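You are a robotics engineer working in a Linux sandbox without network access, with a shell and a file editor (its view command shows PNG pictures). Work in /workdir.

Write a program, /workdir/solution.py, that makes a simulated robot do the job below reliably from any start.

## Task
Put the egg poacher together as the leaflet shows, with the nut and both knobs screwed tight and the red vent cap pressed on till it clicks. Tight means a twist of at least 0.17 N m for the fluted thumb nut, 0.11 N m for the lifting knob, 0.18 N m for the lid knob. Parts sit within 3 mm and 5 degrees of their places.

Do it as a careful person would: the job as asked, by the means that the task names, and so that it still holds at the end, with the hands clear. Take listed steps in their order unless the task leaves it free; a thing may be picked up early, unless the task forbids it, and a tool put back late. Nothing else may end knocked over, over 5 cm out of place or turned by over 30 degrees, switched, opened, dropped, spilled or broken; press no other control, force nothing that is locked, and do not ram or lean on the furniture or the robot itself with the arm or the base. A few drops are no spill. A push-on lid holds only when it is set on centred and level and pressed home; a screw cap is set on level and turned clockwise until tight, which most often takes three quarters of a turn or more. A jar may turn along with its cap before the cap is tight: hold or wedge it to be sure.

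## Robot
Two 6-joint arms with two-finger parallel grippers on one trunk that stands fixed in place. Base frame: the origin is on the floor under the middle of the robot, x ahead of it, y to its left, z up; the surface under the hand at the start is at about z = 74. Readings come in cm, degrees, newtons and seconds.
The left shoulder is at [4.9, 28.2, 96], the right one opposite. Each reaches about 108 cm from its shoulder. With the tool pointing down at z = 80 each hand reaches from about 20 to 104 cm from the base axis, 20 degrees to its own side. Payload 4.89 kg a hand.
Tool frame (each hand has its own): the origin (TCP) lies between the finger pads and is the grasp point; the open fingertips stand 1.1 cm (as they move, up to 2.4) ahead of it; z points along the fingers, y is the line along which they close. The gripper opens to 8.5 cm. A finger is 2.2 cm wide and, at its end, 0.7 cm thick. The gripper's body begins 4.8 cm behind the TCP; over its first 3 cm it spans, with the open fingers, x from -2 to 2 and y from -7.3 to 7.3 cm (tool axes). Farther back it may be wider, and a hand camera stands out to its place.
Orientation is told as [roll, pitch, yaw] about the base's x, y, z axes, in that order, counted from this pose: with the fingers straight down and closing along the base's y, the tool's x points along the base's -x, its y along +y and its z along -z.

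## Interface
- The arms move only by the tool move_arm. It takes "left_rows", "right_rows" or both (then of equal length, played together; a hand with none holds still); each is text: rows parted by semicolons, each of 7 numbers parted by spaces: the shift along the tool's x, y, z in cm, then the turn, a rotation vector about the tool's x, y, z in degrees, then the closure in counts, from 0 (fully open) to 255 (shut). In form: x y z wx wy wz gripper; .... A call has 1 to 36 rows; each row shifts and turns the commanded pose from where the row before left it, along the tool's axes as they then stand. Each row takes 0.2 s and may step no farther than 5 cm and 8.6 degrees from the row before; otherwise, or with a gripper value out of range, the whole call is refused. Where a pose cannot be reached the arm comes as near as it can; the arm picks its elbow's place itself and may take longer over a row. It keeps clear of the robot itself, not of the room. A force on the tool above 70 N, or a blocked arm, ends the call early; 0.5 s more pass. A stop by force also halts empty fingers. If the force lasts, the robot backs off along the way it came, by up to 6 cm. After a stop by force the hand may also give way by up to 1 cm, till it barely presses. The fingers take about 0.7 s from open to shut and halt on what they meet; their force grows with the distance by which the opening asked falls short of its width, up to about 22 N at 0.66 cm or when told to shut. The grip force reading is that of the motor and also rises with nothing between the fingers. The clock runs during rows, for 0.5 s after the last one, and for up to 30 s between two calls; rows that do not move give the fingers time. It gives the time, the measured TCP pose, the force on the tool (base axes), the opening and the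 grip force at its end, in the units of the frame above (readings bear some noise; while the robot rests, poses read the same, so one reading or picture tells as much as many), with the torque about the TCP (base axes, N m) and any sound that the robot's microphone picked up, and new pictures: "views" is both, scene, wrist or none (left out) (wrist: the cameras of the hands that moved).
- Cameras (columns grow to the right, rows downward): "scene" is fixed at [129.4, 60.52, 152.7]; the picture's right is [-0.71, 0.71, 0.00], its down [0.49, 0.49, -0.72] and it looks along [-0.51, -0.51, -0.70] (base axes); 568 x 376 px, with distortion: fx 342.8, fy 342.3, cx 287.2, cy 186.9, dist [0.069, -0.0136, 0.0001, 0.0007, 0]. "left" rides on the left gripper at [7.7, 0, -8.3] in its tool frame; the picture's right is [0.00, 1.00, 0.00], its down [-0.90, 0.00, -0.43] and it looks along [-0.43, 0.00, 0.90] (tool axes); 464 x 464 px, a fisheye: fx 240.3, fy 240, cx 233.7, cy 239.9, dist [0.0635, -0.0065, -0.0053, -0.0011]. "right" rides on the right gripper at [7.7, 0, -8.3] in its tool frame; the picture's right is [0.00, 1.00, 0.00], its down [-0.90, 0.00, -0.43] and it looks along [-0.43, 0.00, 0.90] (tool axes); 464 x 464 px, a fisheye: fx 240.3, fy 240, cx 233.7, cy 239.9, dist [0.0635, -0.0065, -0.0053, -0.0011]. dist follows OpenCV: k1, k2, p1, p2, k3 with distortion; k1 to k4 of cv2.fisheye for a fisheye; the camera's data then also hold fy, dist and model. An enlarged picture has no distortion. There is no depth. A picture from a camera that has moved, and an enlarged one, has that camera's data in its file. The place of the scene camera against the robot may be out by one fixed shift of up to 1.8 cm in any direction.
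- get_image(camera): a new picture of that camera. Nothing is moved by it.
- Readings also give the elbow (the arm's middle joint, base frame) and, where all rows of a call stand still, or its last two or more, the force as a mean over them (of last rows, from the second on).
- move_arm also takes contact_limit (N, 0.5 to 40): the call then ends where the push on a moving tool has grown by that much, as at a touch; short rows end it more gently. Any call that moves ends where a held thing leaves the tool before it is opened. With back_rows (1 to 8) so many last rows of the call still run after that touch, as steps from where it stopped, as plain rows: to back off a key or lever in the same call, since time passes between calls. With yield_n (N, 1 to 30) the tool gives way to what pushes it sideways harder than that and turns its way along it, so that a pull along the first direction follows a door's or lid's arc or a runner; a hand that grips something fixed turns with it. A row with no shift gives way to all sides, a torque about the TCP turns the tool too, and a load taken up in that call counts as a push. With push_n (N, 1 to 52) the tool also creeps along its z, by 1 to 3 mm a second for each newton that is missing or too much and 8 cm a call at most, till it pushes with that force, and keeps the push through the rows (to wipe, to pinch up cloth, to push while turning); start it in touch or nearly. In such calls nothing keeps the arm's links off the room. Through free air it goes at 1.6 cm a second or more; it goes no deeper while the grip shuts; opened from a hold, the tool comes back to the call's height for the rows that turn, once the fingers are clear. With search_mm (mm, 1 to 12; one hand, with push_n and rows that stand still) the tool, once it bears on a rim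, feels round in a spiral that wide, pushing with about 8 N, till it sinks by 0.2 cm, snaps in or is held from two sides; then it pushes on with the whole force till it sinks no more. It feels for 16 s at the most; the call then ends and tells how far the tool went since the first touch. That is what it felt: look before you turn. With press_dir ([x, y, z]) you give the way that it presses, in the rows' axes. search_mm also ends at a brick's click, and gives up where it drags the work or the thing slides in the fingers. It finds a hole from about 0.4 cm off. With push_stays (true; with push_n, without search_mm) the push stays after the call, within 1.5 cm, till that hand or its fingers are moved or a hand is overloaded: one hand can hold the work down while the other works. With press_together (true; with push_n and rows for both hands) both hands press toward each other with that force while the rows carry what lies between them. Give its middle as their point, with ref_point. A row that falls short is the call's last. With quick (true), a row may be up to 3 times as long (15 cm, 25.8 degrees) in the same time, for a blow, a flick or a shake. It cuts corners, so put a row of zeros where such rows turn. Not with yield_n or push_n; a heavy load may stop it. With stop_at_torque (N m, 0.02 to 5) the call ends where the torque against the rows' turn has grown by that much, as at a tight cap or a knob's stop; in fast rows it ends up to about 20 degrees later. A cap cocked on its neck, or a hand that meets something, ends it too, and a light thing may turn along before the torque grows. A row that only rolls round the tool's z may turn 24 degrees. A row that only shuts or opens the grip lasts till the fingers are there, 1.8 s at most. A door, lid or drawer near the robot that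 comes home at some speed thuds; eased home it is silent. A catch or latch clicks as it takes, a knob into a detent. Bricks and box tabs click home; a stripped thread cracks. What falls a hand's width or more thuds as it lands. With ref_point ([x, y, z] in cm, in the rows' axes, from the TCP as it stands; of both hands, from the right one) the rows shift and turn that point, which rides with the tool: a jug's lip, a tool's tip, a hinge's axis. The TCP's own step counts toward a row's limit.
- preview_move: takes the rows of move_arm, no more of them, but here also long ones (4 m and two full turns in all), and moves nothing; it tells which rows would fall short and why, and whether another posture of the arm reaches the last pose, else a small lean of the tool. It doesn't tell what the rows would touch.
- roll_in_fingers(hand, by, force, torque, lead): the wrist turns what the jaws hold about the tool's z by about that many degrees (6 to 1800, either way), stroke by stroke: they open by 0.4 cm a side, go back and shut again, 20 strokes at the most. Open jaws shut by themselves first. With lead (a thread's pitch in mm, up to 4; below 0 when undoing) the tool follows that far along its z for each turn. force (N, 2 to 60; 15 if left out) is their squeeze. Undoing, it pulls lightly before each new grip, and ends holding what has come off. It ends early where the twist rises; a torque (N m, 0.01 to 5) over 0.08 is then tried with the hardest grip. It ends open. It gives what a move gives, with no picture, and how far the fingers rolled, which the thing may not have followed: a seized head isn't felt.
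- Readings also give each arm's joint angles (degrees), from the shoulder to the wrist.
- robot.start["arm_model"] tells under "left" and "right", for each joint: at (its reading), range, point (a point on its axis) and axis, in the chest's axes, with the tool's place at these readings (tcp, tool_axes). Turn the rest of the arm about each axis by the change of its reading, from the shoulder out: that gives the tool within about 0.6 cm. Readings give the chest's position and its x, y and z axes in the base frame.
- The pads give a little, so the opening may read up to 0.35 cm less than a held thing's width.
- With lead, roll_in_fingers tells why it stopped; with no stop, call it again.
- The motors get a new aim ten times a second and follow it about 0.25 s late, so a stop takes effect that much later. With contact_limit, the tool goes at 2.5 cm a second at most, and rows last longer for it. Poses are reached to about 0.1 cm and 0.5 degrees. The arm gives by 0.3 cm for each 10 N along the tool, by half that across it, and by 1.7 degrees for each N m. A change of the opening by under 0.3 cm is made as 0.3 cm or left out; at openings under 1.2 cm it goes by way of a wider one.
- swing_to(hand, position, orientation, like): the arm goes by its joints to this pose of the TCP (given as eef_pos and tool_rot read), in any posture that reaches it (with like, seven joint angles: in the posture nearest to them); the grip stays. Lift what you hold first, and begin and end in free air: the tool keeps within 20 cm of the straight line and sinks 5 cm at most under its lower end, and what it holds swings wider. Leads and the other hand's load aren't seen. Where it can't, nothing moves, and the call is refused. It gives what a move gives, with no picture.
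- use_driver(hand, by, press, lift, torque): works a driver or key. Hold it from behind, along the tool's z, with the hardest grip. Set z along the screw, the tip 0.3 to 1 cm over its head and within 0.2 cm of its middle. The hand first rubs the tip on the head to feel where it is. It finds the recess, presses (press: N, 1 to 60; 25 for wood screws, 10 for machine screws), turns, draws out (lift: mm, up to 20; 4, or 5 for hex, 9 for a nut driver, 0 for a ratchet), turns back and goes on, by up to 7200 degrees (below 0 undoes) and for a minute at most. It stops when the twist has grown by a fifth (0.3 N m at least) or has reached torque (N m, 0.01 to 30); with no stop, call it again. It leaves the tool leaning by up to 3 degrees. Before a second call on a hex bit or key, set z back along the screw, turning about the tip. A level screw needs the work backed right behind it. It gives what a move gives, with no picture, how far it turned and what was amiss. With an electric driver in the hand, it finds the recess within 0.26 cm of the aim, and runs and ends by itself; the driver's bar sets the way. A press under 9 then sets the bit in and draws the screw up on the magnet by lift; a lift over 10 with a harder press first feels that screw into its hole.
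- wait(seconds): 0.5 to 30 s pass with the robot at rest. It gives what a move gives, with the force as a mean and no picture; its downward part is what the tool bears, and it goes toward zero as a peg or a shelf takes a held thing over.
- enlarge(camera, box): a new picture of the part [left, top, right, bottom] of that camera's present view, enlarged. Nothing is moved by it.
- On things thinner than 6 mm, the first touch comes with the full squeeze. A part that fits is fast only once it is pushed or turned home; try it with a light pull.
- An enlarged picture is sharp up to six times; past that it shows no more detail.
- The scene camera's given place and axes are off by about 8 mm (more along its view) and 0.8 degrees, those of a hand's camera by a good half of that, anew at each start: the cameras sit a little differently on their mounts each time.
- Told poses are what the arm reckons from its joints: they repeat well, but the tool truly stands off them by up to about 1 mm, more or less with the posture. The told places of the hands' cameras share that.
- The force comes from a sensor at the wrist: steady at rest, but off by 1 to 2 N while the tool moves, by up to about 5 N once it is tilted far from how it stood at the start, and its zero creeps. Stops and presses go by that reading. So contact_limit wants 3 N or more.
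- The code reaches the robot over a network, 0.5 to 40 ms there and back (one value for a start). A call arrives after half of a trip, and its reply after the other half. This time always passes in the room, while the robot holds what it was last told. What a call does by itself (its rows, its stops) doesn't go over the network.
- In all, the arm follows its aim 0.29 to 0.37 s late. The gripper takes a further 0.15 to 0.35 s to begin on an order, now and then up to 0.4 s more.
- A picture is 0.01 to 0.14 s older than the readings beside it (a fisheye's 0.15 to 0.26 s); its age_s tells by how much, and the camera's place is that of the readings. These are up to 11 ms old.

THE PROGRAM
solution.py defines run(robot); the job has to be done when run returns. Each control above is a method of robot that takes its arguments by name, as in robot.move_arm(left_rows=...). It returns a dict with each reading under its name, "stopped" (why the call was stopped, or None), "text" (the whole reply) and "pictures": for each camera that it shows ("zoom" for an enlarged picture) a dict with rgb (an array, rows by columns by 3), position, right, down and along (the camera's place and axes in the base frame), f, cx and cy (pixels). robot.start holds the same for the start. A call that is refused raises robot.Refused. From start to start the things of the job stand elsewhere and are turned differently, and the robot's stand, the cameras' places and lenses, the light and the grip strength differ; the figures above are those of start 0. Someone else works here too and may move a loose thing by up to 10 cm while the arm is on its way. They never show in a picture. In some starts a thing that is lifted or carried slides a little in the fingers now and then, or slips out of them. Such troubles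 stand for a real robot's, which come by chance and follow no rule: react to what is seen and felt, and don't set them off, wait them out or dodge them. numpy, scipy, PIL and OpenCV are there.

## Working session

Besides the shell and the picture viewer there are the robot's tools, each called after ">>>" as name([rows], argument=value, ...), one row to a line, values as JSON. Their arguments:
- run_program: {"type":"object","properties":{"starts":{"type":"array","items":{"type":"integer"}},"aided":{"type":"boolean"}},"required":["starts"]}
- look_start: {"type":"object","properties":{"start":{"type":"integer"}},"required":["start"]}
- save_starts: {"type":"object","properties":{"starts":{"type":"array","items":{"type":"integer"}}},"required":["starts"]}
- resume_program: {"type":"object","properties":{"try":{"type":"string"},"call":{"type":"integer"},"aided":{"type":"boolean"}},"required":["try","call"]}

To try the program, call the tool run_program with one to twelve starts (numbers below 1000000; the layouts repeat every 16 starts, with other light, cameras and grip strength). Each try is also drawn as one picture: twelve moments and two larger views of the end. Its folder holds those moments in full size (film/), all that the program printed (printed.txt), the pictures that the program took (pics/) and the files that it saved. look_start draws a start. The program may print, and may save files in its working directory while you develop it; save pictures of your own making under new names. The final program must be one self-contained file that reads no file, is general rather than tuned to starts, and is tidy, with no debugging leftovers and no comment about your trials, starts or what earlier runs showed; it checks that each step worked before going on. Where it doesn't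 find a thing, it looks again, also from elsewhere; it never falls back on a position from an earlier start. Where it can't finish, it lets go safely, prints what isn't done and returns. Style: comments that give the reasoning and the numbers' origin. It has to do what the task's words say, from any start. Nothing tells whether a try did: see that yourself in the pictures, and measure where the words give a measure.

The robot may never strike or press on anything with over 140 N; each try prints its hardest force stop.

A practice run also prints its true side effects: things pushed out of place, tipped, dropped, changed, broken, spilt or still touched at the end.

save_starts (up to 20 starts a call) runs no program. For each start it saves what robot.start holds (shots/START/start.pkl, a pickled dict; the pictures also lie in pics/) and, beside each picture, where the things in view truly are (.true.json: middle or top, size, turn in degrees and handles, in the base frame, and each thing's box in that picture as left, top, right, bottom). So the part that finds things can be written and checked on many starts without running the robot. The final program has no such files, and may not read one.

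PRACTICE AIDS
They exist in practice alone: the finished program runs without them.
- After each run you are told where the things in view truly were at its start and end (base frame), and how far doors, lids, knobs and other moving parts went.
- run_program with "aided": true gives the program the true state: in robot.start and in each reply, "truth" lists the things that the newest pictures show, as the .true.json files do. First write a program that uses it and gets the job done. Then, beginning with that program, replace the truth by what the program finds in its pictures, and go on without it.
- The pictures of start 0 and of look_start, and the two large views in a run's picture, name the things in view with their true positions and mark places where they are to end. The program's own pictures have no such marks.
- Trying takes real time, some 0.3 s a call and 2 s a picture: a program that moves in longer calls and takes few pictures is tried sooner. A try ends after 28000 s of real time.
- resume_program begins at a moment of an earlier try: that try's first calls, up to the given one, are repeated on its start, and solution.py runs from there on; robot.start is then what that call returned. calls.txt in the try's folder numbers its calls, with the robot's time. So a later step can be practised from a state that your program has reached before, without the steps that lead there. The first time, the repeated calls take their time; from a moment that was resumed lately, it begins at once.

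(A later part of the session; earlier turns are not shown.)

```bash
cd /workdir && cat src/00_head.py src/10_geom.py src/20_shape.py src/25_parts.py
```

```text
import copy
import itertools
import math
from collections import namedtuple
from functools import cached_property, lru_cache

import cv2
import numpy as np
from scipy.spatial import ConvexHull
from scipy.spatial.transform import Rotation


# ----------------------------------------------------------------------------
# Poses: 4x4 matrices in the base frame; lengths in cm, angles in degrees
# ----------------------------------------------------------------------------

# The tool's axes at roll = pitch = yaw = 0, as the interface defines them.
TOOL_DOWN = np.diag([-1.0, 1.0, -1.0, 1.0])


def shift(x=0.0, y=0.0, z=0.0):
    T = np.eye(4)
    T[:3, 3] = x, y, z
    return T


def turn(x=0.0, y=0.0, z=0.0):
    """The pose that turns by this rotation vector."""
    T = np.eye(4)
    T[:3, :3] = cv2.Rodrigues(np.radians([x, y, z]))[0]
    return T


def level(x, y, z, yaw=0.0):
    """An upright pose."""
    c, s = math.cos(math.radians(yaw)), math.sin(math.radians(yaw))
    return np.array([[c, -s, 0, x], [s, c, 0, y], [0, 0, 1, z], [0, 0, 0, 1.0]])


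def tool_pose(point, yaw, lean=0.0):
    """Fingers down; with lean they point that far toward the heading yaw."""
    return level(*point, yaw) @ turn(y=-lean) @ TOOL_DOWN


def inv(T):
    out = np.eye(4)
    out[:3, :3] = T[:3, :3].T
    out[:3, 3] = -T[:3, :3].T @ T[:3, 3]
    return out


def apply(T, points):
    return np.asarray(points, float) @ T[:3, :3].T + T[:3, 3]


def nudge(six):
    """The pose of a small shift and rotation vector."""
    return shift(*six[:3]) @ turn(*six[3:])


def six_of(T):
    return np.r_[T[:3, 3], Rotation.from_matrix(T[:3, :3]).as_rotvec(degrees=True)]


def wrap(angle, period=360.0):
    return (angle + period / 2) % period - period / 2


def yaw_of(T):
    """The heading of a part or tool, from its y axis, which a lean leaves alone."""
    return math.degrees(math.atan2(-T[0, 1], T[1, 1]))


def tilt_of(T):
    return math.degrees(math.acos(min(1.0, T[2, 2])))


def gap(A, B):
    """How far apart two poses are: (cm, degrees)."""
    d = six_of(inv(A) @ B)
    return np.linalg.norm(d[:3]), np.linalg.norm(d[3:])


def flat_gap(A, B):
    return math.hypot(A[0, 3] - B[0, 3], A[1, 3] - B[1, 3])


# ----------------------------------------------------------------------------
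# Shapes: unions of convex solids, plus crisp lines such as the rims of holes
# ----------------------------------------------------------------------------

def ring(radius, z, x=0.0, y=0.0, n=48):
    a = np.arange(n) * 2 * np.pi / n
    return np.c_[x + radius * np.cos(a), y + radius * np.sin(a), np.full(n, float(z))]


def lathe(profile, x=0.0, y=0.0, n=48):
    """The corners of a turned solid, from its (radius, height) pairs."""
    return np.vstack([ring(r, z, x, y, n) for r, z in profile])


def rod(radius, z0, z1, x=0.0, y=0.0, n=48):
    return lathe([(radius, z0), (radius, z1)], x, y, n)


def rounded(radius, z0, z1, fillet, below=0.0):
    """The profile of a rod whose upper and lower edges are rounded."""
    a = np.radians([0, 22.5, 45, 67.5, 90])
    top = zip(radius - fillet * (1 - np.cos(a)), z1 - fillet * (1 - np.sin(a)))
    foot = zip(radius - below * (1 - np.cos(a)), z0 + below * (1 - np.sin(a)))
    return [*(foot if below else [(radius, z0)]), *top]


def prism(outline, z0, z1):
    return np.array([(x, y, z) for z in (z0, z1) for x, y in outline], float)


def block(x0, x1, y0, y1, z0, z1):
    return prism([(x0, y0), (x1, y0), (x1, y1), (x0, y1)], z0, z1)


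def stud(radius, z0, z1, x=0.0):
    """A pin or a threaded stud, with its chamfer."""
    return lathe([(radius, z0), (radius, z1 - 0.12), (radius - 0.11, z1)], x, n=24)


def padded(points, profile):
    """A polygon with round corners: the profile turned about each of its points."""
    return np.vstack([lathe(profile, x, y, n=24) for x, y, *_ in points])


class Solid:
    """A convex solid: its faces' planes, and the two faces beside each edge.
    windows are level discs (x, y, z, radius) through which one sees past it."""

    def __init__(self, corners, windows=()):
        self.corners, self.windows = corners, windows
        self.middle = corners.mean(0)
        self.radius = np.linalg.norm(corners - self.middle, axis=1).max()
        hull = ConvexHull(corners)
        faces, (a, k) = hull.equations, np.nonzero(hull.neighbors >= 0)
        b = hull.neighbors[a, k]
        bend = np.einsum("ij,ij->i", faces[a, :3], faces[b, :3])
        keep = (a < b) & (bend < 0.99999)
        a, b, k = a[keep], b[keep], k[keep]
        self.ends = np.c_[hull.simplices[a, (k + 1) % 3], hull.simplices[a, (k + 2) % 3]]
        self.sides = faces[a], faces[b]
        self.crisp = bend[keep] < 0.5          # bent by over 60 degrees
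        self.planes = np.unique(faces.round(5), axis=0)

    def edges(self, eye):
        """The outline as seen from eye, and the crisp edges that face it."""
        a, b = (side[:, :3] @ eye + side[:, 3] > 0 for side in self.sides)
        return self.ends[(a != b) | (self.crisp & a)]

    def hides(self, points, eye, swell=-0.02):
        """Which lines of sight pass through the solid, grown by swell."""
        rays = eye - points
        miss = np.linalg.norm(np.cross(rays, self.middle - points), axis=1) / np.linalg.norm(rays, axis=1)
        hidden = miss < self.radius + 0.3
        for x, y, z, radius in self.windows:
            through = points + rays * ((z - points[:, 2]) / rays[:, 2])[:, None]
            hidden &= np.hypot(through[:, 0] - x, through[:, 1] - y) > radius - swell
        at_point = points[hidden] @ self.planes[:, :3].T + self.planes[:, 3] - swell
        slope = rays[hidden] @ self.planes[:, :3].T
        cross = -at_point / np.where(abs(slope) < 1e-9, 1e-9, slope)
        enter = np.where(slope <= -1e-9, cross, 0).max(1)
        leave = np.where(slope > -1e-9, cross, 1).min(1)
        hidden[hidden] = np.maximum(enter, 0) < np.minimum(leave, 1)
        return hidden


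class Shape:
    """What a camera sees of a part. Edges below floor are left out, since
    shadows and the table's reflection blur them."""

    def __init__(self, solids, lines=(), floor=0.05):
        self.solids = [s if isinstance(s, Solid) else Solid(s) for s in solids]
        self.floor = floor
        pieces = [s.corners for s in self.solids] + list(lines)
        self.corners = np.vstack(pieces)
        self.first = np.cumsum([0] + [len(p) for p in pieces])
        loops = [np.arange(a, b) for a, b in zip(self.first[len(solids):], self.first[len(solids) + 1:])]
        self.lines = [np.c_[i, np.roll(i, -1)] for i in loops]
        low, high = self.corners.min(0), self.corners.max(0)
        self.middle, self.radius = (low + high) / 2, max(high - low) / 2

    def edge_points(self, eye, spacing):
        """Points on the edges that face eye, and the edges' directions."""
        ends = np.vstack([s.edges(eye) + i for s, i in zip(self.solids, self.first)] + self.lines)
        a, b = self.corners[ends[:, 0]], self.corners[ends[:, 1]]
        length = np.linalg.norm(b - a, axis=1)
        total = np.cumsum(length)
        at = np.arange(spacing / 2, total[-1], spacing)
        k = np.searchsorted(total, at)
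        along = (b - a)[k] / length[k, None]
        points = b[k] - along * (total[k] - at)[:, None]
        return points[points[:, 2] > self.floor], along[points[:, 2] > self.floor]

    def unhidden(self, points, eye):
        seen = np.ones(len(points), bool)
        for solid in self.solids:
            seen[seen] = ~solid.hides(points[seen], eye)
        return seen


def tube(r0, r1, z0, z1, x=0.0):
    """A round obstacle: (is round, middle, middle radius, half sizes)."""
    return np.array([1, x, 0, (z0 + z1) / 2, (r0 + r1) / 2 if r0 else 0, (r1 - r0) / 2 if r0 else r1, 99, (z1 - z0) / 2]), 0


def box(x0, x1, half_width, z0, z1, yaw=0.0):
    """A square obstacle, told like a round one; yaw turns it about the part's axis."""
    return np.array([0, (x0 + x1) / 2, 0, (z0 + z1) / 2, 0, (x1 - x0) / 2, half_width, (z1 - z0) / 2]), yaw


def distance_to(body, pose, points):
    """The signed distance of each point from the obstacles that make up a body."""
    best = np.inf
    for (is_round, x, y, z, radius, *half), yaw in body:
        p = apply(inv(pose @ level(0, 0, 0, yaw)), points) - (x, y, z)
        if is_round:
            p[..., 0] = np.hypot(p[..., 0], p[..., 1]) - radius
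        out = abs(p) - half
        best = np.minimum(best, np.linalg.norm(np.maximum(out, 0), axis=-1) + np.minimum(out.max(-1), 0))
    return best


# ----------------------------------------------------------------------------
# The parts. Sizes are measured from enlarged pictures. Each part's origin lies
# on its axis at its foot; the handle's is the hole at its inner end.
# ----------------------------------------------------------------------------

FULL_OPENING = 8.52


def tip_ahead(opening):
    """How far the fingertips stand ahead of the TCP: they swing on a 5.75 cm
    link, from the stated 1.1 cm when open to 2.4 cm when shut."""
    return math.sqrt(5.75 ** 2 - (opening / 2 - 0.56) ** 2) - 3.3


# hold is the tool's pose in the part's frame; fits says that the part can be
# put in its place with this grip, and not only be moved about the table.
Grip = namedtuple("Grip", "hold width opening lean fits")
LEANS = (0, 12, -12, 22, -22, 30, -30, 37, -37, 44, -44, 50)


def grip_at(tip, heading, lean, width, fits, play=1.6, roll=0.0):
    """The grip whose fingertips' middle lies at tip."""
    hold = level(*tip, heading) @ turn(y=-lean) @ turn(x=roll) @ TOOL_DOWN @ shift(z=-tip_ahead(width))
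    return Grip(hold, width, min(width + play, FULL_OPENING), max(abs(lean), 2 * abs(roll)), fits)


def pinch(floor, width, headings, fit_lean, x=0.0, roll=0.0):
    """Grips on an upright piece at x, with the fingertips no lower than floor.
    Leaning fingers reach farther; their lowest corner then stays near the
    piece's axis, so that the pads still cover it."""
    grips = []
    for heading, lean in itertools.product(headings, LEANS):
        a, way = math.radians(lean), math.radians(heading)
        ahead = np.sign(lean) * (1.1 * math.cos(a) - 1.1 + 0.6 * min(1, abs(lean) / 25))
        rise = 1.1 * abs(math.sin(a)) + (width / 2 + 1.5) * abs(math.sin(math.radians(roll)))
        tip = x + ahead * math.cos(way), ahead * math.sin(way), floor + rise
        grips.append(grip_at(tip, heading, lean, width, abs(lean) <= fit_lean, roll=roll))
    return grips


def tab_grips():
    """A cup goes into the pan held by the two narrow edges of its tab: between
    tab and pan wall there is no room for a finger. The pads end 0.25 cm outside
    the tab, and can lean only away from the wall."""
    grips = []
    for lean in (0, 12, 22):
        a = math.radians(lean)
        tip = 3.55 + 0.3 * math.tan(a) - 1.1 * math.cos(a), 0, 3.2 + 1.3 * math.tan(a) - 1.1 * math.sin(a)
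        grips += [grip_at(tip, heading, way * lean, 1.8, True, play=1.0) for heading, way in ((0, 1), (180, -1))]
    return grips


class Kind:
    """shape is what a camera sees, body what the arms must keep clear of.
    The part looks alike after a turn by period (0: after any turn)."""

    def __init__(self, name, shape, body, period, grips=()):
        self.name, self.shape, self.body, self.period, self.grips = name, shape, body, period, grips

    @cached_property
    def balls(self):
        """Points that fill the part, each with its depth under the surface."""
        step = max(0.7, self.shape.radius / 6)
        low, high = self.shape.corners.min(0), self.shape.corners.max(0)
        axes = [np.linspace(a, b, math.ceil((b - a) / step) + 1) for a, b in zip(low, high)]
        points = np.stack(np.meshgrid(*axes), -1).reshape(-1, 3)
        depth = -distance_to(self.body, np.eye(4), points)
        return np.c_[points, np.maximum(depth, 0)][depth > -0.4 * step]


ALL_ROUND = range(0, 360, 15)
FLATS = np.arange(22.5, 360, 45)        # a grip across an eight-sided piece turns it to these headings
ARMS = (90, 210, 330)                   # the trivet's arms, from the handle (leaflet, step 4)
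HOLES = (45, 135, 225, 315)             # the plate's holes (steps 5 and 7)
VENT = -90                              # the lid's vent (the view from above)
HOLE_RING = 5.2
HOLE_DISCS = [(*level(0, 0, 0, a)[:2, 0] * HOLE_RING, 0.3, 3.05) for a in HOLES]
HANDLE_OUTLINE = [(-1.08, -1.1), (13, -1.39), (16.68, -0.97), (16.68, 0.97), (13, 1.39), (-1.08, 1.1)]

PAN = Kind(
    "pan",
    Shape([Solid(rod(9.4, 0, 7, n=96), [(0, 0, 7, 9.18)]), block(9.4, 15.2, -1.37, 1.37, 4.15, 4.6),
           stud(0.3, 4.6, 6.1, 11.1), stud(0.29, 4.6, 7.0, 13.6)], [ring(9.18, 7, n=96)], floor=4.2),
    [tube(9.2, 9.6, 0, 7), tube(0, 9.4, 0, 0.3), box(9.4, 15.2, 1.4, 2, 4.6), tube(0, 0.3, 4, 6.1, 11.1),
     tube(0, 0.3, 4, 7, 13.6)], 360)
HANDLE = Kind(
    "handle",
    Shape([prism(HANDLE_OUTLINE, 0, 1.55)], [ring(r, 1.55, x, n=24) for r, x in ((0.32, 0), (0.32, 2.5), (0.38, 15.15))]),
    [box(-1.1, 16.7, 1.4, 0, 1.6)], 360,
    pinch(0.25, 2.5, (0, 180), 30, x=6.0)
    + [g for x, width in ((1.0, 2.3), (6.0, 2.5), (11.5, 2.75)) for roll in (0, 8, -8, 15, -15)
       for g in pinch(0.25 - abs(roll) / 100, width, (0, 180), -1, x, roll) if roll or x != 6])
NUT = Kind(
    "nut",
    Shape([padded(ring(0.85, 0, n=8), rounded(0.42, 1.35, 2.52, 0.2)), rod(0.8, 0, 1.35)]),
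    [tube(0, 1.27, 0, 2.5)], 45, pinch(0.8, 2.45, FLATS, 0))
TRIVET = Kind(
    "trivet",
    Shape([apply(turn(z=a), block(0, 9, -0.56, 0.56, 0, 0.38)) for a in ARMS]
          + [lathe([(1.42, 0), (1.42, 0.45), (0.9, 0.72)]), rod(0.9, 0.72, 3.2), stud(0.395, 3.2, 5.8)]),
    [box(0, 9, 0.6, 0, 0.4, a) for a in ARMS] + [tube(0, 0.9, 0, 3.2), tube(0, 0.4, 0, 5.8)], 120,
    pinch(1.1, 1.8, ALL_ROUND, 22))
PLATE = Kind(
    "plate",
    Shape([Solid(rod(8.85, 0, 0.3, n=96), HOLE_DISCS), rod(1.1, 0.3, 1.82)],
          [ring(0.41, 1.82, n=24)] + [ring(r, z, x, y) for x, y, z, r in HOLE_DISCS]),
    [tube(0, 8.85, 0, 0.3), tube(0, 1.1, 0, 1.8)], 90, pinch(0.5, 2.05, FLATS, 22))
LIFTING_KNOB = Kind(
    "lifting knob",
    Shape([padded(ring(0.8, 0, n=6), rounded(0.545, 1.4, 2.52, 0.3)), rod(0.9, 0, 1.4)]),
    [tube(0, 1.35, 0, 2.5)], 60, pinch(0.8, 2.5, range(0, 360, 60), 0))
CUP = Kind(
    "cup",
    Shape([rod(3.4, 2.6, 2.9), padded([(x, y) for x in (3.05, 3.15) for y in (-0.74, 0.74)], rounded(0.15, 2.9, 4.8, 0.14))],
          [ring(2.7, 2.9)]),
    [tube(0, 2.4, 0, 1.3), tube(0, 3.0, 1.3, 2.6), tube(0, 3.4, 2.6, 2.9), box(2.9, 3.3, 0.9, 2.9, 4.8)], 360,
    tab_grips() + pinch(1.5, 6.8, [a for a in ALL_ROUND if abs(wrap(a, 180)) <= 45], -1)
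    + pinch(3.2, 0.4, (90, 270), -1, x=3.1))
LID = Kind(
    "lid",
    Shape([Solid(rod(9.8, 0.72, 1.06, n=96), [(0, 0, 1.06, 8.7)]), rod(1.29, 3.2, 4.82), stud(0.39, 4.82, 6.9),
           rod(0.9, 2.1, 3.02, 6.0), stud(0.4, 3.02, 4.1, 6.0)], [ring(8.7, 1.06, n=96)]),
    [tube(0, 9.8, 0, 1.1), tube(0, 7, 0, 2.3), tube(0, 4, 0, 3.1), tube(0, 1.3, 0, 4.8), tube(0, 0.4, 0, 6.9),
     tube(0, 0.9, 0, 3, 6.0), tube(0, 0.4, 0, 4.1, 6.0)], 360, pinch(3.45, 2.6, ALL_ROUND, 30))
GUARD = Kind(
    "finger guard",
    Shape([rod(2.79, 0, 0.4), rod(1.1, 0.4, 1.2)], [ring(0.44, 1.2, n=24)]),
    [tube(0, 2.8, 0, 0.4), tube(0, 1.1, 0, 1.2)], 0, pinch(0.55, 2.2, ALL_ROUND, 22))
LID_KNOB = Kind(
    "lid knob",
    Shape([lathe(rounded(1.99, 1.55, 2.98, 0.33, 0.38)), rod(1.04, 0, 1.55)]),
    [tube(0, 2, 1.5, 3), tube(0, 1.05, 0, 1.5)], 0, pinch(1.0, 4.0, ALL_ROUND, 0))
CAP = Kind(
    "vent cap",
    Shape([lathe(rounded(0.895, 0, 1.68, 0.2))]),
    [tube(0, 0.9, 0, 1.7)], 0, pinch(0.4, 1.8, ALL_ROUND, 12))
# The leaflet's origin is the middle of its lower edge; it faces along x and leans back by 30 degrees.
BOARD = shift(z=0.5) @ turn(y=-30)
LEAFLET = Kind(
    "leaflet",
    Shape([apply(BOARD, block(-0.1, 0, -21, 21, 0, 29.7))]),
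    [box(-19.3, 0.2, 21, 0, 0.6)], 360)


class Part:
    def __init__(self, kind, pose):
        self.kind, self.pose = kind, pose
        self.fitted = False

    def distance(self, points):
        near = distance_to(self.kind.body, self.pose, points)
        if self.kind is LEAFLET:
            near = np.minimum(near, distance_to([box(-0.6, 0.1, 21, 0, 30)], self.pose @ BOARD, points))
        return near

    @property
    def middle(self):
        return apply(self.pose, self.kind.shape.middle)
```

```bash
cd /workdir && cat src/30_view.py src/40_arm.py src/45_hand.py
```

```text
# ----------------------------------------------------------------------------
# Pictures, and fitting a shape's edges to them
# ----------------------------------------------------------------------------

def sample(image, uv):
    """The image's values at these pixels; uv is rows x columns x 2."""
    return cv2.remap(image, uv.astype(np.float32), None, cv2.INTER_LINEAR, borderMode=cv2.BORDER_REPLICATE)


class View:
    """A picture with its camera. mount corrects the told place of the camera;
    blinds are (solid, pose) pairs that stand in front of it."""

    def __init__(self, picture, mount=np.eye(4), blinds=()):
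        self.lens = {k: v for k, v in picture.items() if k != "rgb"}
        self.rgb = picture["rgb"]
        self.told = shift(*picture["position"])
        u, _, vt = np.linalg.svd(np.c_[picture["right"], picture["down"], picture["along"]])
        self.told[:3, :3] = u @ vt
        self.pose = self.told @ mount
        self.blinds = list(blinds)

    def pixels(self, points, pose=None):
        x, y, z = np.moveaxis(apply(inv(self.pose if pose is None else pose), points), -1, 0)
        lens = self.lens
        k = lens.get("dist")
        if lens.get("model") == "fisheye":
            r = np.hypot(x, y) + 1e-9
            angle = np.minimum(np.arctan2(r, z), 1.4)
            scale = angle * np.polyval([*k[::-1], 1], angle ** 2) / r
            a, b = x * scale, y * scale
        else:
            a, b = x / np.maximum(z, 1e-3), y / np.maximum(z, 1e-3)
            if k is not None:
                r2 = np.minimum(a * a + b * b, 2.0)
                scale = np.polyval([k[4], k[1], k[0], 1], r2)
                a, b = (a * scale + 2 * k[2] * a * b + k[3] * (r2 + 2 * a * a),
                        b * scale + 2 * k[3] * a * b + k[2] * (r2 + 2 * b * b))
        return np.stack([lens["cx"] + lens["f"] * a, lens["cy"] + lens.get("fy", lens["f"]) * b], -1)

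    def inside(self, uv, border=4):
        h, w = self.rgb.shape[:2]
        ok = (uv.min(-1) > border) & (uv[..., 0] < w - 1 - border) & (uv[..., 1] < h - 1 - border)
        if self.lens.get("model") == "fisheye":      # its corners are black
            ok &= np.hypot(uv[..., 0] - self.lens["cx"], uv[..., 1] - self.lens["cy"]) < 0.55 * w
        return ok

    def unhidden(self, points):
        seen = np.ones(len(points), bool)
        for solid, pose in self.blinds:
            back = inv(pose)
            seen[seen] = ~solid.hides(apply(back, points[seen]), apply(back, self.pose[:3, 3]), 0.12)
        return seen

    def pixel_size(self, point):
        return np.linalg.norm(point - self.pose[:3, 3]) / self.lens["f"]

    @cached_property
    def tones(self):
        """Brightness, redness and yellowness as logarithms, so that neither
        exposure nor colour cast changes an edge's strength. The two colours
        count more, because wood grain and shadows are mostly brightness."""
        r, g, b = cv2.split(np.log(cv2.GaussianBlur(self.rgb.astype(np.float32), (0, 0), 0.7) + 25))
        return cv2.merge([(r + g + b) / 3, 1.5 * (r - g), 1.0 * (g - b)])

    def slopes(self, blur):
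        tones = cv2.GaussianBlur(self.tones, (0, 0), blur)
        return [cv2.Sobel(tones, -1, dx, 1 - dx, scale=blur / 8) for dx in (1, 0)]

    def outline(self, shape, pose, count):
        """Up to count visible edge points of a part: in its own frame, as
        pixels, and the normals there."""
        eye = apply(inv(pose), self.pose[:3, 3])
        size = self.pixel_size(apply(pose, shape.middle))
        points, along = shape.edge_points(eye, min(2 * size, shape.radius / 12))
        keep = np.nonzero(self.inside(self.pixels(apply(pose, points))))[0]
        keep = keep[::len(keep) // (3 * count) + 1]
        keep = keep[shape.unhidden(points[keep], eye)]
        keep = keep[self.unhidden(apply(pose, points[keep]))]
        keep = keep[::len(keep) // count + 1]
        points, along = points[keep], along[keep]
        uv = self.pixels(apply(pose, points))
        way = self.pixels(apply(pose, points + 0.01 * along)) - uv
        length = np.linalg.norm(way, axis=1)
        seen = length > 0.003 / size      # not seen end-on
        return points[seen], uv[seen], way[seen, ::-1] * [1, -1] / length[seen, None]

    def edges_near(self, uv, normals, reach):
        """Per point: how far along its normal the best edge lies, and its strength."""
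        steps = np.arange(-reach - 1.5, reach + 1.6, 0.5)
        line = uv[:, None] + steps[None, :, None] * normals[:, None]
        beside = normals[:, None, ::-1] * [1, -1]
        tones = sum(sample(self.tones, line + k * beside) for k in (-2, -1, 0, 1, 2)) / 5
        step = np.linalg.norm(tones[:, 4:] - tones[:, :-4], axis=2)
        mid, before, after = step[:, 1:-1], step[:, :-2], step[:, 2:]
        at = steps[3:-3]
        merit = np.sqrt(mid) * np.exp(-0.5 * (at / (0.7 * reach)) ** 2) * ((mid >= before) & (mid > after))
        i, k = np.arange(len(uv)), merit.argmax(1)
        a, b, c = before[i, k], mid[i, k], after[i, k]
        offset = at[k] + 0.25 * np.clip((a - c) / np.minimum(a - 2 * b + c, -1e-6), -1, 1)
        return offset, b * (merit[i, k] > 0)


# An edge counts fully from this step in tone over two pixels; grain stays under half of it.
EDGE = 0.12
# How far each of a pose's six numbers may stray (one sigma) when a part is fitted.
ON_TABLE = np.array([2, 2, 0.02, 0.02, 0.02, 10])
ANY_HEIGHT = np.array([2, 2, 1, 0.02, 0.02, 10])
ANY_POSE = np.array([1, 1, 1, 5, 5, 10])


def search(shape, view, poses, span, count=200):
    """Slides each pose by up to span cm over the level plane; gives the best
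    pose and the share of its outline that meets edges."""
    size = view.pixel_size(poses[0][:3, 3])
    step = max(span / 22, size)
    slope_u, slope_v = view.slopes(max(1.0, 0.7 * step / size))
    axis = np.arange(-math.ceil(span / step), math.ceil(span / step) + 1) * step
    moves = np.array([(x, y) for x in axis for y in axis if math.hypot(x, y) <= span + 1e-6])
    best = (0.0, poses[0])
    for pose in poses:
        points, uv, normals = view.outline(shape, pose, count)
        if len(points) < 12:
            continue
        moved = view.pixels(apply(pose, points)[None] + np.c_[moves, np.zeros(len(moves))][:, None])
        su, sv = sample(slope_u, moved), sample(slope_v, moved)
        nu, nv = normals[None, :, :1], normals[None, :, 1:]
        across = np.linalg.norm(su * nu + sv * nv, axis=2) - 0.5 * np.linalg.norm(su * nv - sv * nu, axis=2)
        scores = (np.tanh(np.maximum(across, 0) * 2 / EDGE) * view.inside(moved)).mean(1)
        k = scores.argmax()
        if scores[k] > best[0]:
            best = (scores[k], shift(*moves[k]) @ pose)
    return best[1], best[0]


def edge_terms(shape, view, pose, reach, count=500):
    """One picture's share in a fit: how far each edge lies from the outline
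    (pixels), its weight, and how that changes with the part's and with the
    camera's pose."""
    points, uv, normals = view.outline(shape, pose, count)
    if len(points) < 8:
        return np.zeros(0), np.zeros(0), np.zeros((0, 6)), np.zeros((0, 6))
    offset, strength = view.edges_near(uv, normals, reach)
    placed, probes = apply(pose, points), [nudge(d) for d in np.eye(6) * 0.01]
    by_part = [((view.pixels(apply(pose @ d, points)) - uv) * normals).sum(1) / 0.01 for d in probes]
    by_camera = [((view.pixels(placed, view.pose @ d) - uv) * normals).sum(1) / 0.01 for d in probes]
    return offset, np.clip(2 * strength / EDGE - 0.6, 0, 1), np.array(by_part).T, np.array(by_camera).T


def robust_step(offset, weight, slopes, reach, sigma, strayed):
    """A Gauss-Newton step that ignores stray edges and keeps near the prior."""
    step = np.zeros(len(sigma))
    for _ in range(4):
        # Neighbouring points share their errors, so each counts as 1.5 px uncertain.
        w = weight / (1 + ((offset - slopes @ step) / (0.25 * reach)) ** 2) ** 2 / 1.5 ** 2
        normal = slopes.T @ (slopes * w[:, None]) + np.diag(1 / sigma ** 2)
        step = np.linalg.solve(normal, slopes.T @ (w * offset) - strayed / sigma ** 2)
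    return step


def fit(shape, views, pose, sigma=ON_TABLE, reaches=(7, 5, 3.5, 2.5, 2.5)):
    """Refines a pose; also gives the share of the outline that lies on edges."""
    first = pose
    for reach in reaches:
        offset, weight, slopes, _ = map(np.concatenate, zip(*(edge_terms(shape, v, pose, reach) for v in views)))
        if len(offset) < 20:
            return first, 0.0
        step = robust_step(offset, weight, slopes, reach, sigma, six_of(inv(first) @ pose))
        pose = pose @ nudge(step)
    return pose, float(np.mean(weight * (abs(offset - slopes @ step) < 1.3)))


def fit_mount(shape, views, pose):
    """Finds the camera's error on its mount from several views of one part
    that stood still. Gives the mount, the part's pose and the share on edges."""
    # Twice the stated errors of a hand camera, for each axis.
    sigma = np.r_[ANY_HEIGHT, 0.5, 0.5, 0.5, 0.6, 0.6, 0.6]
    # Each view is first fitted alone, since the error moves it by many pixels.
    own = [fit(shape, [v], search(shape, v, [pose], 2.0)[0], ANY_POSE * 0.5) for v in views]
    seen = [inv(v.pose) @ p for v, (p, _) in zip(views, own)]
    first, mount = pose, np.eye(4)
    for _ in range(4):
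        rows = []
        for view, local in zip(views, seen):
            trial = copy.copy(view)
            trial.pose = view.told @ mount
            points, uv, normals = view.outline(shape, view.pose @ local, 200)
            now = trial.pixels(apply(pose, points))
            moved = [trial.pixels(apply(pose @ nudge(d), points)) for d in np.eye(6) * 0.01]
            moved += [trial.pixels(apply(pose, points), trial.pose @ nudge(d)) for d in np.eye(6) * 0.01]
            rows.append((((uv - now) * normals).sum(1), np.array([((m - now) * normals).sum(1) / 0.01 for m in moved]).T))
        offset, slopes = map(np.concatenate, zip(*rows))
        step = robust_step(offset, np.ones(len(offset)), slopes, 200, sigma, np.r_[six_of(inv(first) @ pose), six_of(mount)])
        pose, mount = pose @ nudge(step[:6]), mount @ nudge(step[6:])
    shares = []
    for reach in (7, 5, 4, 3):
        for view in views:
            view.pose = view.told @ mount
        offset, weight, a, b = map(np.concatenate, zip(*(edge_terms(shape, v, pose, reach) for v in views)))
        step = robust_step(offset, weight, np.c_[a, b], reach, sigma, np.r_[six_of(inv(first) @ pose), six_of(mount)])
        pose, mount = pose @ nudge(step[:6]), mount @ nudge(step[6:])
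    for view in views:
        view.pose = view.told @ mount
    return mount, pose, float(np.mean(weight * (abs(offset) < 1.5)))


# ----------------------------------------------------------------------------
# An arm's reach and bulk
# ----------------------------------------------------------------------------

CAMERA_PLACE = np.array([7.7, 0, -8.3])          # in the tool's frame, as stated
UP = np.array([0.0, 0.0, 1.0])
PAD_BALLS = 24


@lru_cache(maxsize=64)
def hand_balls(opening):
    """Balls (x, y, z, radius) that fill the gripper; the pads come first."""
    tip, y = tip_ahead(opening), opening / 2
    pads = [(x, s * (y + 0.35), tip - z, 0.36) for s in (1, -1) for x in (-0.78, -0.26, 0.26, 0.78) for z in (0.34, 0.9, 1.5)]
    finger = [(x, y + 0.75, tip - z, 0.65) for x in (-0.45, 0.45) for z in (1.6, 2.4, 3.2)]
    finger += [(x, y + 1.5, tip - 4.8, 1.4) for x in (-0.6, 0.6)] + [(0, y / 2 + 3.4, -4.9, 1.9), (0, 4.6, -7.2, 2.2)]
    body = [(0, 0, -8.7, 3.9), (0, 0, -12, 4.3), (8.2, 0, -9.5, 2.3), (5.5, 0, -11, 1.5)]
    return np.array(pads + [(x, s * y, z, r) for s in (1, -1) for x, y, z, r in finger] + body)


@lru_cache(maxsize=64)
def hand_solids(opening):
    """What the gripper hides of its own camera's view."""
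    tip, y = tip_ahead(opening), opening / 2
    pad = block(-1.1, 1.1, y, y + 0.7, tip - 3.75, tip)
    back = np.vstack([block(-0.9, 0.9, y + 0.6, y + 1.4, tip - 1.0, tip - 0.8), block(-1.3, 1.3, y, y + 1.7, tip - 4.8, tip - 3.8)])
    link = np.vstack([block(-1.9, 1.9, y + 0.1, y + 3.1, tip - 4.0, tip - 3.9), block(-2, 2, 0.6, 6.8, -8, -7)])
    return [Solid(s * [1, side, 1]) for s in (pad, back, link) for side in (1, -1)] + [Solid(block(-3.4, 3.4, -4, 4, -12, -4.8))]


class Arm:
    """The elbow-up posture of an arm, solved in closed form. A posture is six
    angles (radians): heading, upper arm from upright, elbow, wrist pitch from
    level, wrist swing, and the tool's roll from the arm's heading."""

    def __init__(self, model, chest):
        points, axes = np.array(model["point"]), np.array(model["axis"])
        self.shoulder = apply(chest, points[0])
        side = (points - points[0]) @ axes[1]
        flat = points - np.outer(side, axes[1])
        self.inward = np.sign(side[1])
        self.offset = side[5]
        self.upper, self.fore = np.linalg.norm(flat[3] - flat[1]), np.linalg.norm(flat[4] - flat[3])
        self.wrist = abs((points[6] - points[5]) @ axes[5])
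        self.length = abs((np.array(model["tcp"]) - points[5]) @ axes[6])

    def solve(self, poses):
        """Postures for these poses, and which of them are within reach."""
        tool_x, tool_z = poses[..., :3, 0], poses[..., :3, 2]
        w = poses[..., :3, 3] - self.length * tool_z - self.shoulder
        out = np.maximum(np.hypot(w[..., 0], w[..., 1]), 20)
        heading = np.arctan2(w[..., 1], w[..., 0]) - np.arcsin(self.offset / out)
        ahead, left = self.plane(heading)
        pitch = np.arctan2(-(tool_z * ahead).sum(-1), -tool_z[..., 2])
        swing = np.arcsin(np.clip((tool_z * left).sum(-1), -1, 1))
        link = np.cos(pitch)[..., None] * ahead - np.sin(pitch)[..., None] * UP
        roll = np.arctan2(-(tool_x * np.cross(link, tool_z)).sum(-1), -(tool_x * link).sum(-1))
        r, z = ((w - self.wrist * link) * ahead).sum(-1), (w - self.wrist * link)[..., 2]
        elbow = np.arccos(np.clip((r * r + z * z - self.upper ** 2 - self.fore ** 2) / (2 * self.upper * self.fore), -1, 1))
        lift = np.arctan2(r, z) - np.arctan2(self.fore * np.sin(elbow), self.upper + self.fore * np.cos(elbow))
        # Well inside the joints' ranges: elbow 2 to 164, roll up to 175 degrees.
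        ok = (elbow > math.radians(11)) & (elbow < math.radians(155)) & (abs(roll) < math.radians(166))
        return np.stack([heading, lift, elbow, pitch, swing, roll], -1), ok

    @staticmethod
    def plane(heading):
        c, s = np.cos(heading), np.sin(heading)
        return np.stack([c, s, 0 * c], -1), np.stack([-s, c, 0 * c], -1)

    def links(self, q):
        heading, lift, elbow, pitch, swing, roll = (q[..., k, None] for k in range(6))
        ahead, left = self.plane(heading[..., 0])
        bend = self.shoulder + self.upper * (np.sin(lift) * ahead + np.cos(lift) * UP)
        wrist = bend + self.fore * (np.sin(lift + elbow) * ahead + np.cos(lift + elbow) * UP)
        link = np.cos(pitch) * ahead - np.sin(pitch) * UP
        tool_z = np.sin(swing) * left - np.cos(swing) * np.cross(link, left)
        tool_x = -np.cos(roll) * link - np.sin(roll) * np.cross(link, tool_z)
        return left, bend, wrist, wrist + self.offset * left + self.wrist * link, tool_x, tool_z

    def poses(self, q):
        *_, head, tool_x, tool_z = self.links(q)
        T = np.zeros(q.shape[:-1] + (4, 4))
        T[..., :3, :] = np.stack([tool_x, np.cross(tool_z, tool_x), tool_z, head + self.length * tool_z], -1)
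        T[..., 3, 3] = 1
        return T

    def balls(self, q):
        """Balls that fill the arm's links: the sizes of the joints' housings
        as the scene camera shows them, with 0.5 cm to spare."""
        left, bend, wrist, head, _, tool_z = self.links(q)
        side = self.inward * left
        runs = [(self.shoulder + 10 * side, bend + 10 * side, 6.5, 8), (self.shoulder + 15.5 * side, bend + 15.5 * side, 6.5, 12),
                (bend, bend + 5 * side, 6.3, 2), (bend + side, wrist + side, 5.0, 10), (wrist - 1.5 * side, wrist + 13.4 * side, 4.5, 5),
                (wrist + 13.4 * side, head, 4.6, 4), (head - 2 * tool_z, head + 9 * tool_z, 4.6, 4)]
        points = [a + (b - a) * t for a, b, _, n in runs for t in np.linspace(0, 1, n)]
        return np.stack(points, -2), np.repeat([r[2] for r in runs], [r[3] for r in runs])


# ----------------------------------------------------------------------------
# Driving one hand
# ----------------------------------------------------------------------------

ROWS_A_CALL = 36
SHUT = 255
TOUCH = 4.0              # N; the force reading is off by up to 2 N in motion
SHARPEST_BOX = 78        # px; an enlarged picture is sharp up to six times


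class Trouble(Exception):
    """A step did not work; it may be tried again."""


def straight(start, goal, step, step_angle=6.0):
    """Evenly spaced poses on the straight line from start (left out) to goal."""
    six = six_of(inv(start) @ goal)
    count = math.ceil(max(np.linalg.norm(six[:3]) / step, np.linalg.norm(six[3:]) / step_angle, 1))
    return [start @ nudge(six * k / count) for k in range(1, count + 1)]


def paced(poses, pace):
    """Picks one pose a row from a finely drawn way: at most pace cm and twice
    as many degrees apart, and slow at ends and bends, where the arm's lag
    would cut the corner."""
    fine = np.array(poses[:1].tolist() + [p for a, b in zip(poses, poses[1:]) for p in straight(a, b, 0.25, 0.5)])
    steps = np.array([six_of(inv(a) @ b) for a, b in zip(fine, fine[1:])])
    length = np.maximum(np.linalg.norm(steps[:, :3], axis=1), np.linalg.norm(steps[:, 3:], axis=1) / 2) + 1e-9
    at = np.r_[0, np.cumsum(length)]
    heading = np.diff(fine[:, :3, 3], axis=0) / length[:, None]
    bends = np.r_[0, at[1:-1][np.linalg.norm(np.diff(heading, axis=0), axis=1) > 0.4], at[-1]]
    picked, k = [], 0
    while k < len(fine) - 1:
        stride = min(pace, 0.7 + 0.45 * abs(bends - at[k]).min())
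        k = max(k + 1, np.searchsorted(at, at[k] + stride, "right") - 1)
        picked.append(fine[k])
    return picked


class Hand:
    """An arm with its gripper and camera, and their latest readings."""

    def __init__(self, robot, name):
        self.robot, self.name = robot, name
        chest = shift(*robot.start["chest position"])
        chest[:3, :3] = np.transpose(robot.start["chest axes"])
        self.arm = Arm(robot.start["arm_model"][name], chest)
        self.read(robot.start)
        self.aim = self.pose         # the commanded pose, from which rows count
        self.first_view = View(robot.start["pictures"][name])
        self.camera = inv(self.pose) @ self.first_view.told
        self.mount = np.eye(4)       # the camera's error, once it is measured
        self.closure = 0
        self.part = self.grip = None
        self.hold = None             # the tool's pose in the held part's frame, as last seen

    def read(self, reply):
        def get(key):
            return np.array(reply[f"{self.name}_{key}"], float)

        self.pose = shift(*get("eef_pos"))
        self.pose[:3, :3] = Rotation.from_euler("xyz", get("tool_rot"), degrees=True).as_matrix() @ TOOL_DOWN[:3, :3]
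        self.opening = float(get("opening"))
        self.force, self.torque = get("contact_force"), get("wrist_torque")

    def call(self, control, **arguments):
        reply = getattr(self.robot, control)(**arguments)
        self.read(reply)
        # The arm lands within about 0.05 cm and 0.3 degrees of its aim, by chance;
        # chasing that would double it. A larger difference is no chance.
        off = six_of(inv(self.aim) @ self.pose)
        lost = bool(reply["stopped"]) or control != "move_arm"
        shares = [1.0 if lost or np.linalg.norm(v) > most else 0.25 for v, most in ((off[:3], 0.11), (off[3:], 0.5))]
        self.aim = self.aim @ nudge(off * np.repeat(shares, 3))
        return reply

    @property
    def posture(self):
        return self.arm.solve(self.pose)[0]

    def play(self, poses, still=0, closures=None, **options):
        """One row for each pose, then some that stand still. Gives the last reply."""
        poses = list(poses) or [self.aim]
        poses += poses[-1:] * still
        closures = closures or [self.closure] * len(poses)
        for first in range(0, len(poses), ROWS_A_CALL):
            rows = []
            for pose, closure in zip(poses[first:first + ROWS_A_CALL], closures[first:]):
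                rows.append(" ".join(f"{v:.4f}" for v in six_of(inv(self.aim) @ pose)) + f" {closure}")
                self.aim = pose
            reply = self.call("move_arm", **{f"{self.name}_rows": ";".join(rows)}, **options)
            if reply["stopped"]:
                break
        return reply

    def line(self, goal, step=1.0, **options):
        return self.play(straight(self.aim, goal, step, min(6.0, 4 * step)), **options)

    def settle(self, goal, step=0.6):
        """Goes straight to a pose near by, as exactly as the arm can."""
        for _ in range(3):
            if self.line(goal, step, still=1)["stopped"]:
                raise Trouble("the hand met something")
            far, angle = gap(self.pose, goal)
            if far < 0.11 and angle < 0.5:
                return

    def set_closure(self, opening):
        self.closure = int(np.clip(round(SHUT * (1 - opening / FULL_OPENING)), 0, SHUT))

    def move_fingers(self, opening):
        """They begin up to 0.75 s late and need 0.7 s for their whole way."""
        self.set_closure(opening)
        return self.play([self.aim], still=4)

    def blinds(self, pose=None):
        """What stands before the camera: the gripper, and the part in it."""
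        pose = self.pose if pose is None else pose
        solids = [(solid, pose) for solid in hand_solids(round(self.opening, 1))]
        if self.part:
            solids += [(solid, pose @ inv(self.hold)) for solid in self.part.kind.shape.solids]
        return solids

    def outlook(self, pose):
        """What the camera would see with the tool at pose; its picture is a stand-in."""
        view = copy.copy(self.first_view)
        view.told = pose @ self.camera
        view.pose, view.blinds = view.told @ self.mount, self.blinds(pose)
        return view

    def picture(self):
        return View(self.robot.get_image(camera=self.name)["pictures"][self.name], self.mount, self.blinds())

    def close_up(self, points, margin=0.5):
        """An enlarged picture of these points, with margin cm around them."""
        view = self.outlook(self.pose)
        size = view.rgb.shape[0]
        uv = np.clip(view.pixels(points), 0, size)
        low, high = uv.min(0), uv.max(0)
        side = int(np.clip(max(high - low) + 2 * margin / view.pixel_size(points.mean(0)), SHARPEST_BOX, 0.8 * size))
        left, top = (int(v) for v in np.clip((low + high - side) / 2, 0, size - side))
        reply = self.robot.enlarge(camera=self.name, box=[left, top, left + side, top + side])
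        return View(reply["pictures"]["zoom"], self.mount, view.blinds)
```

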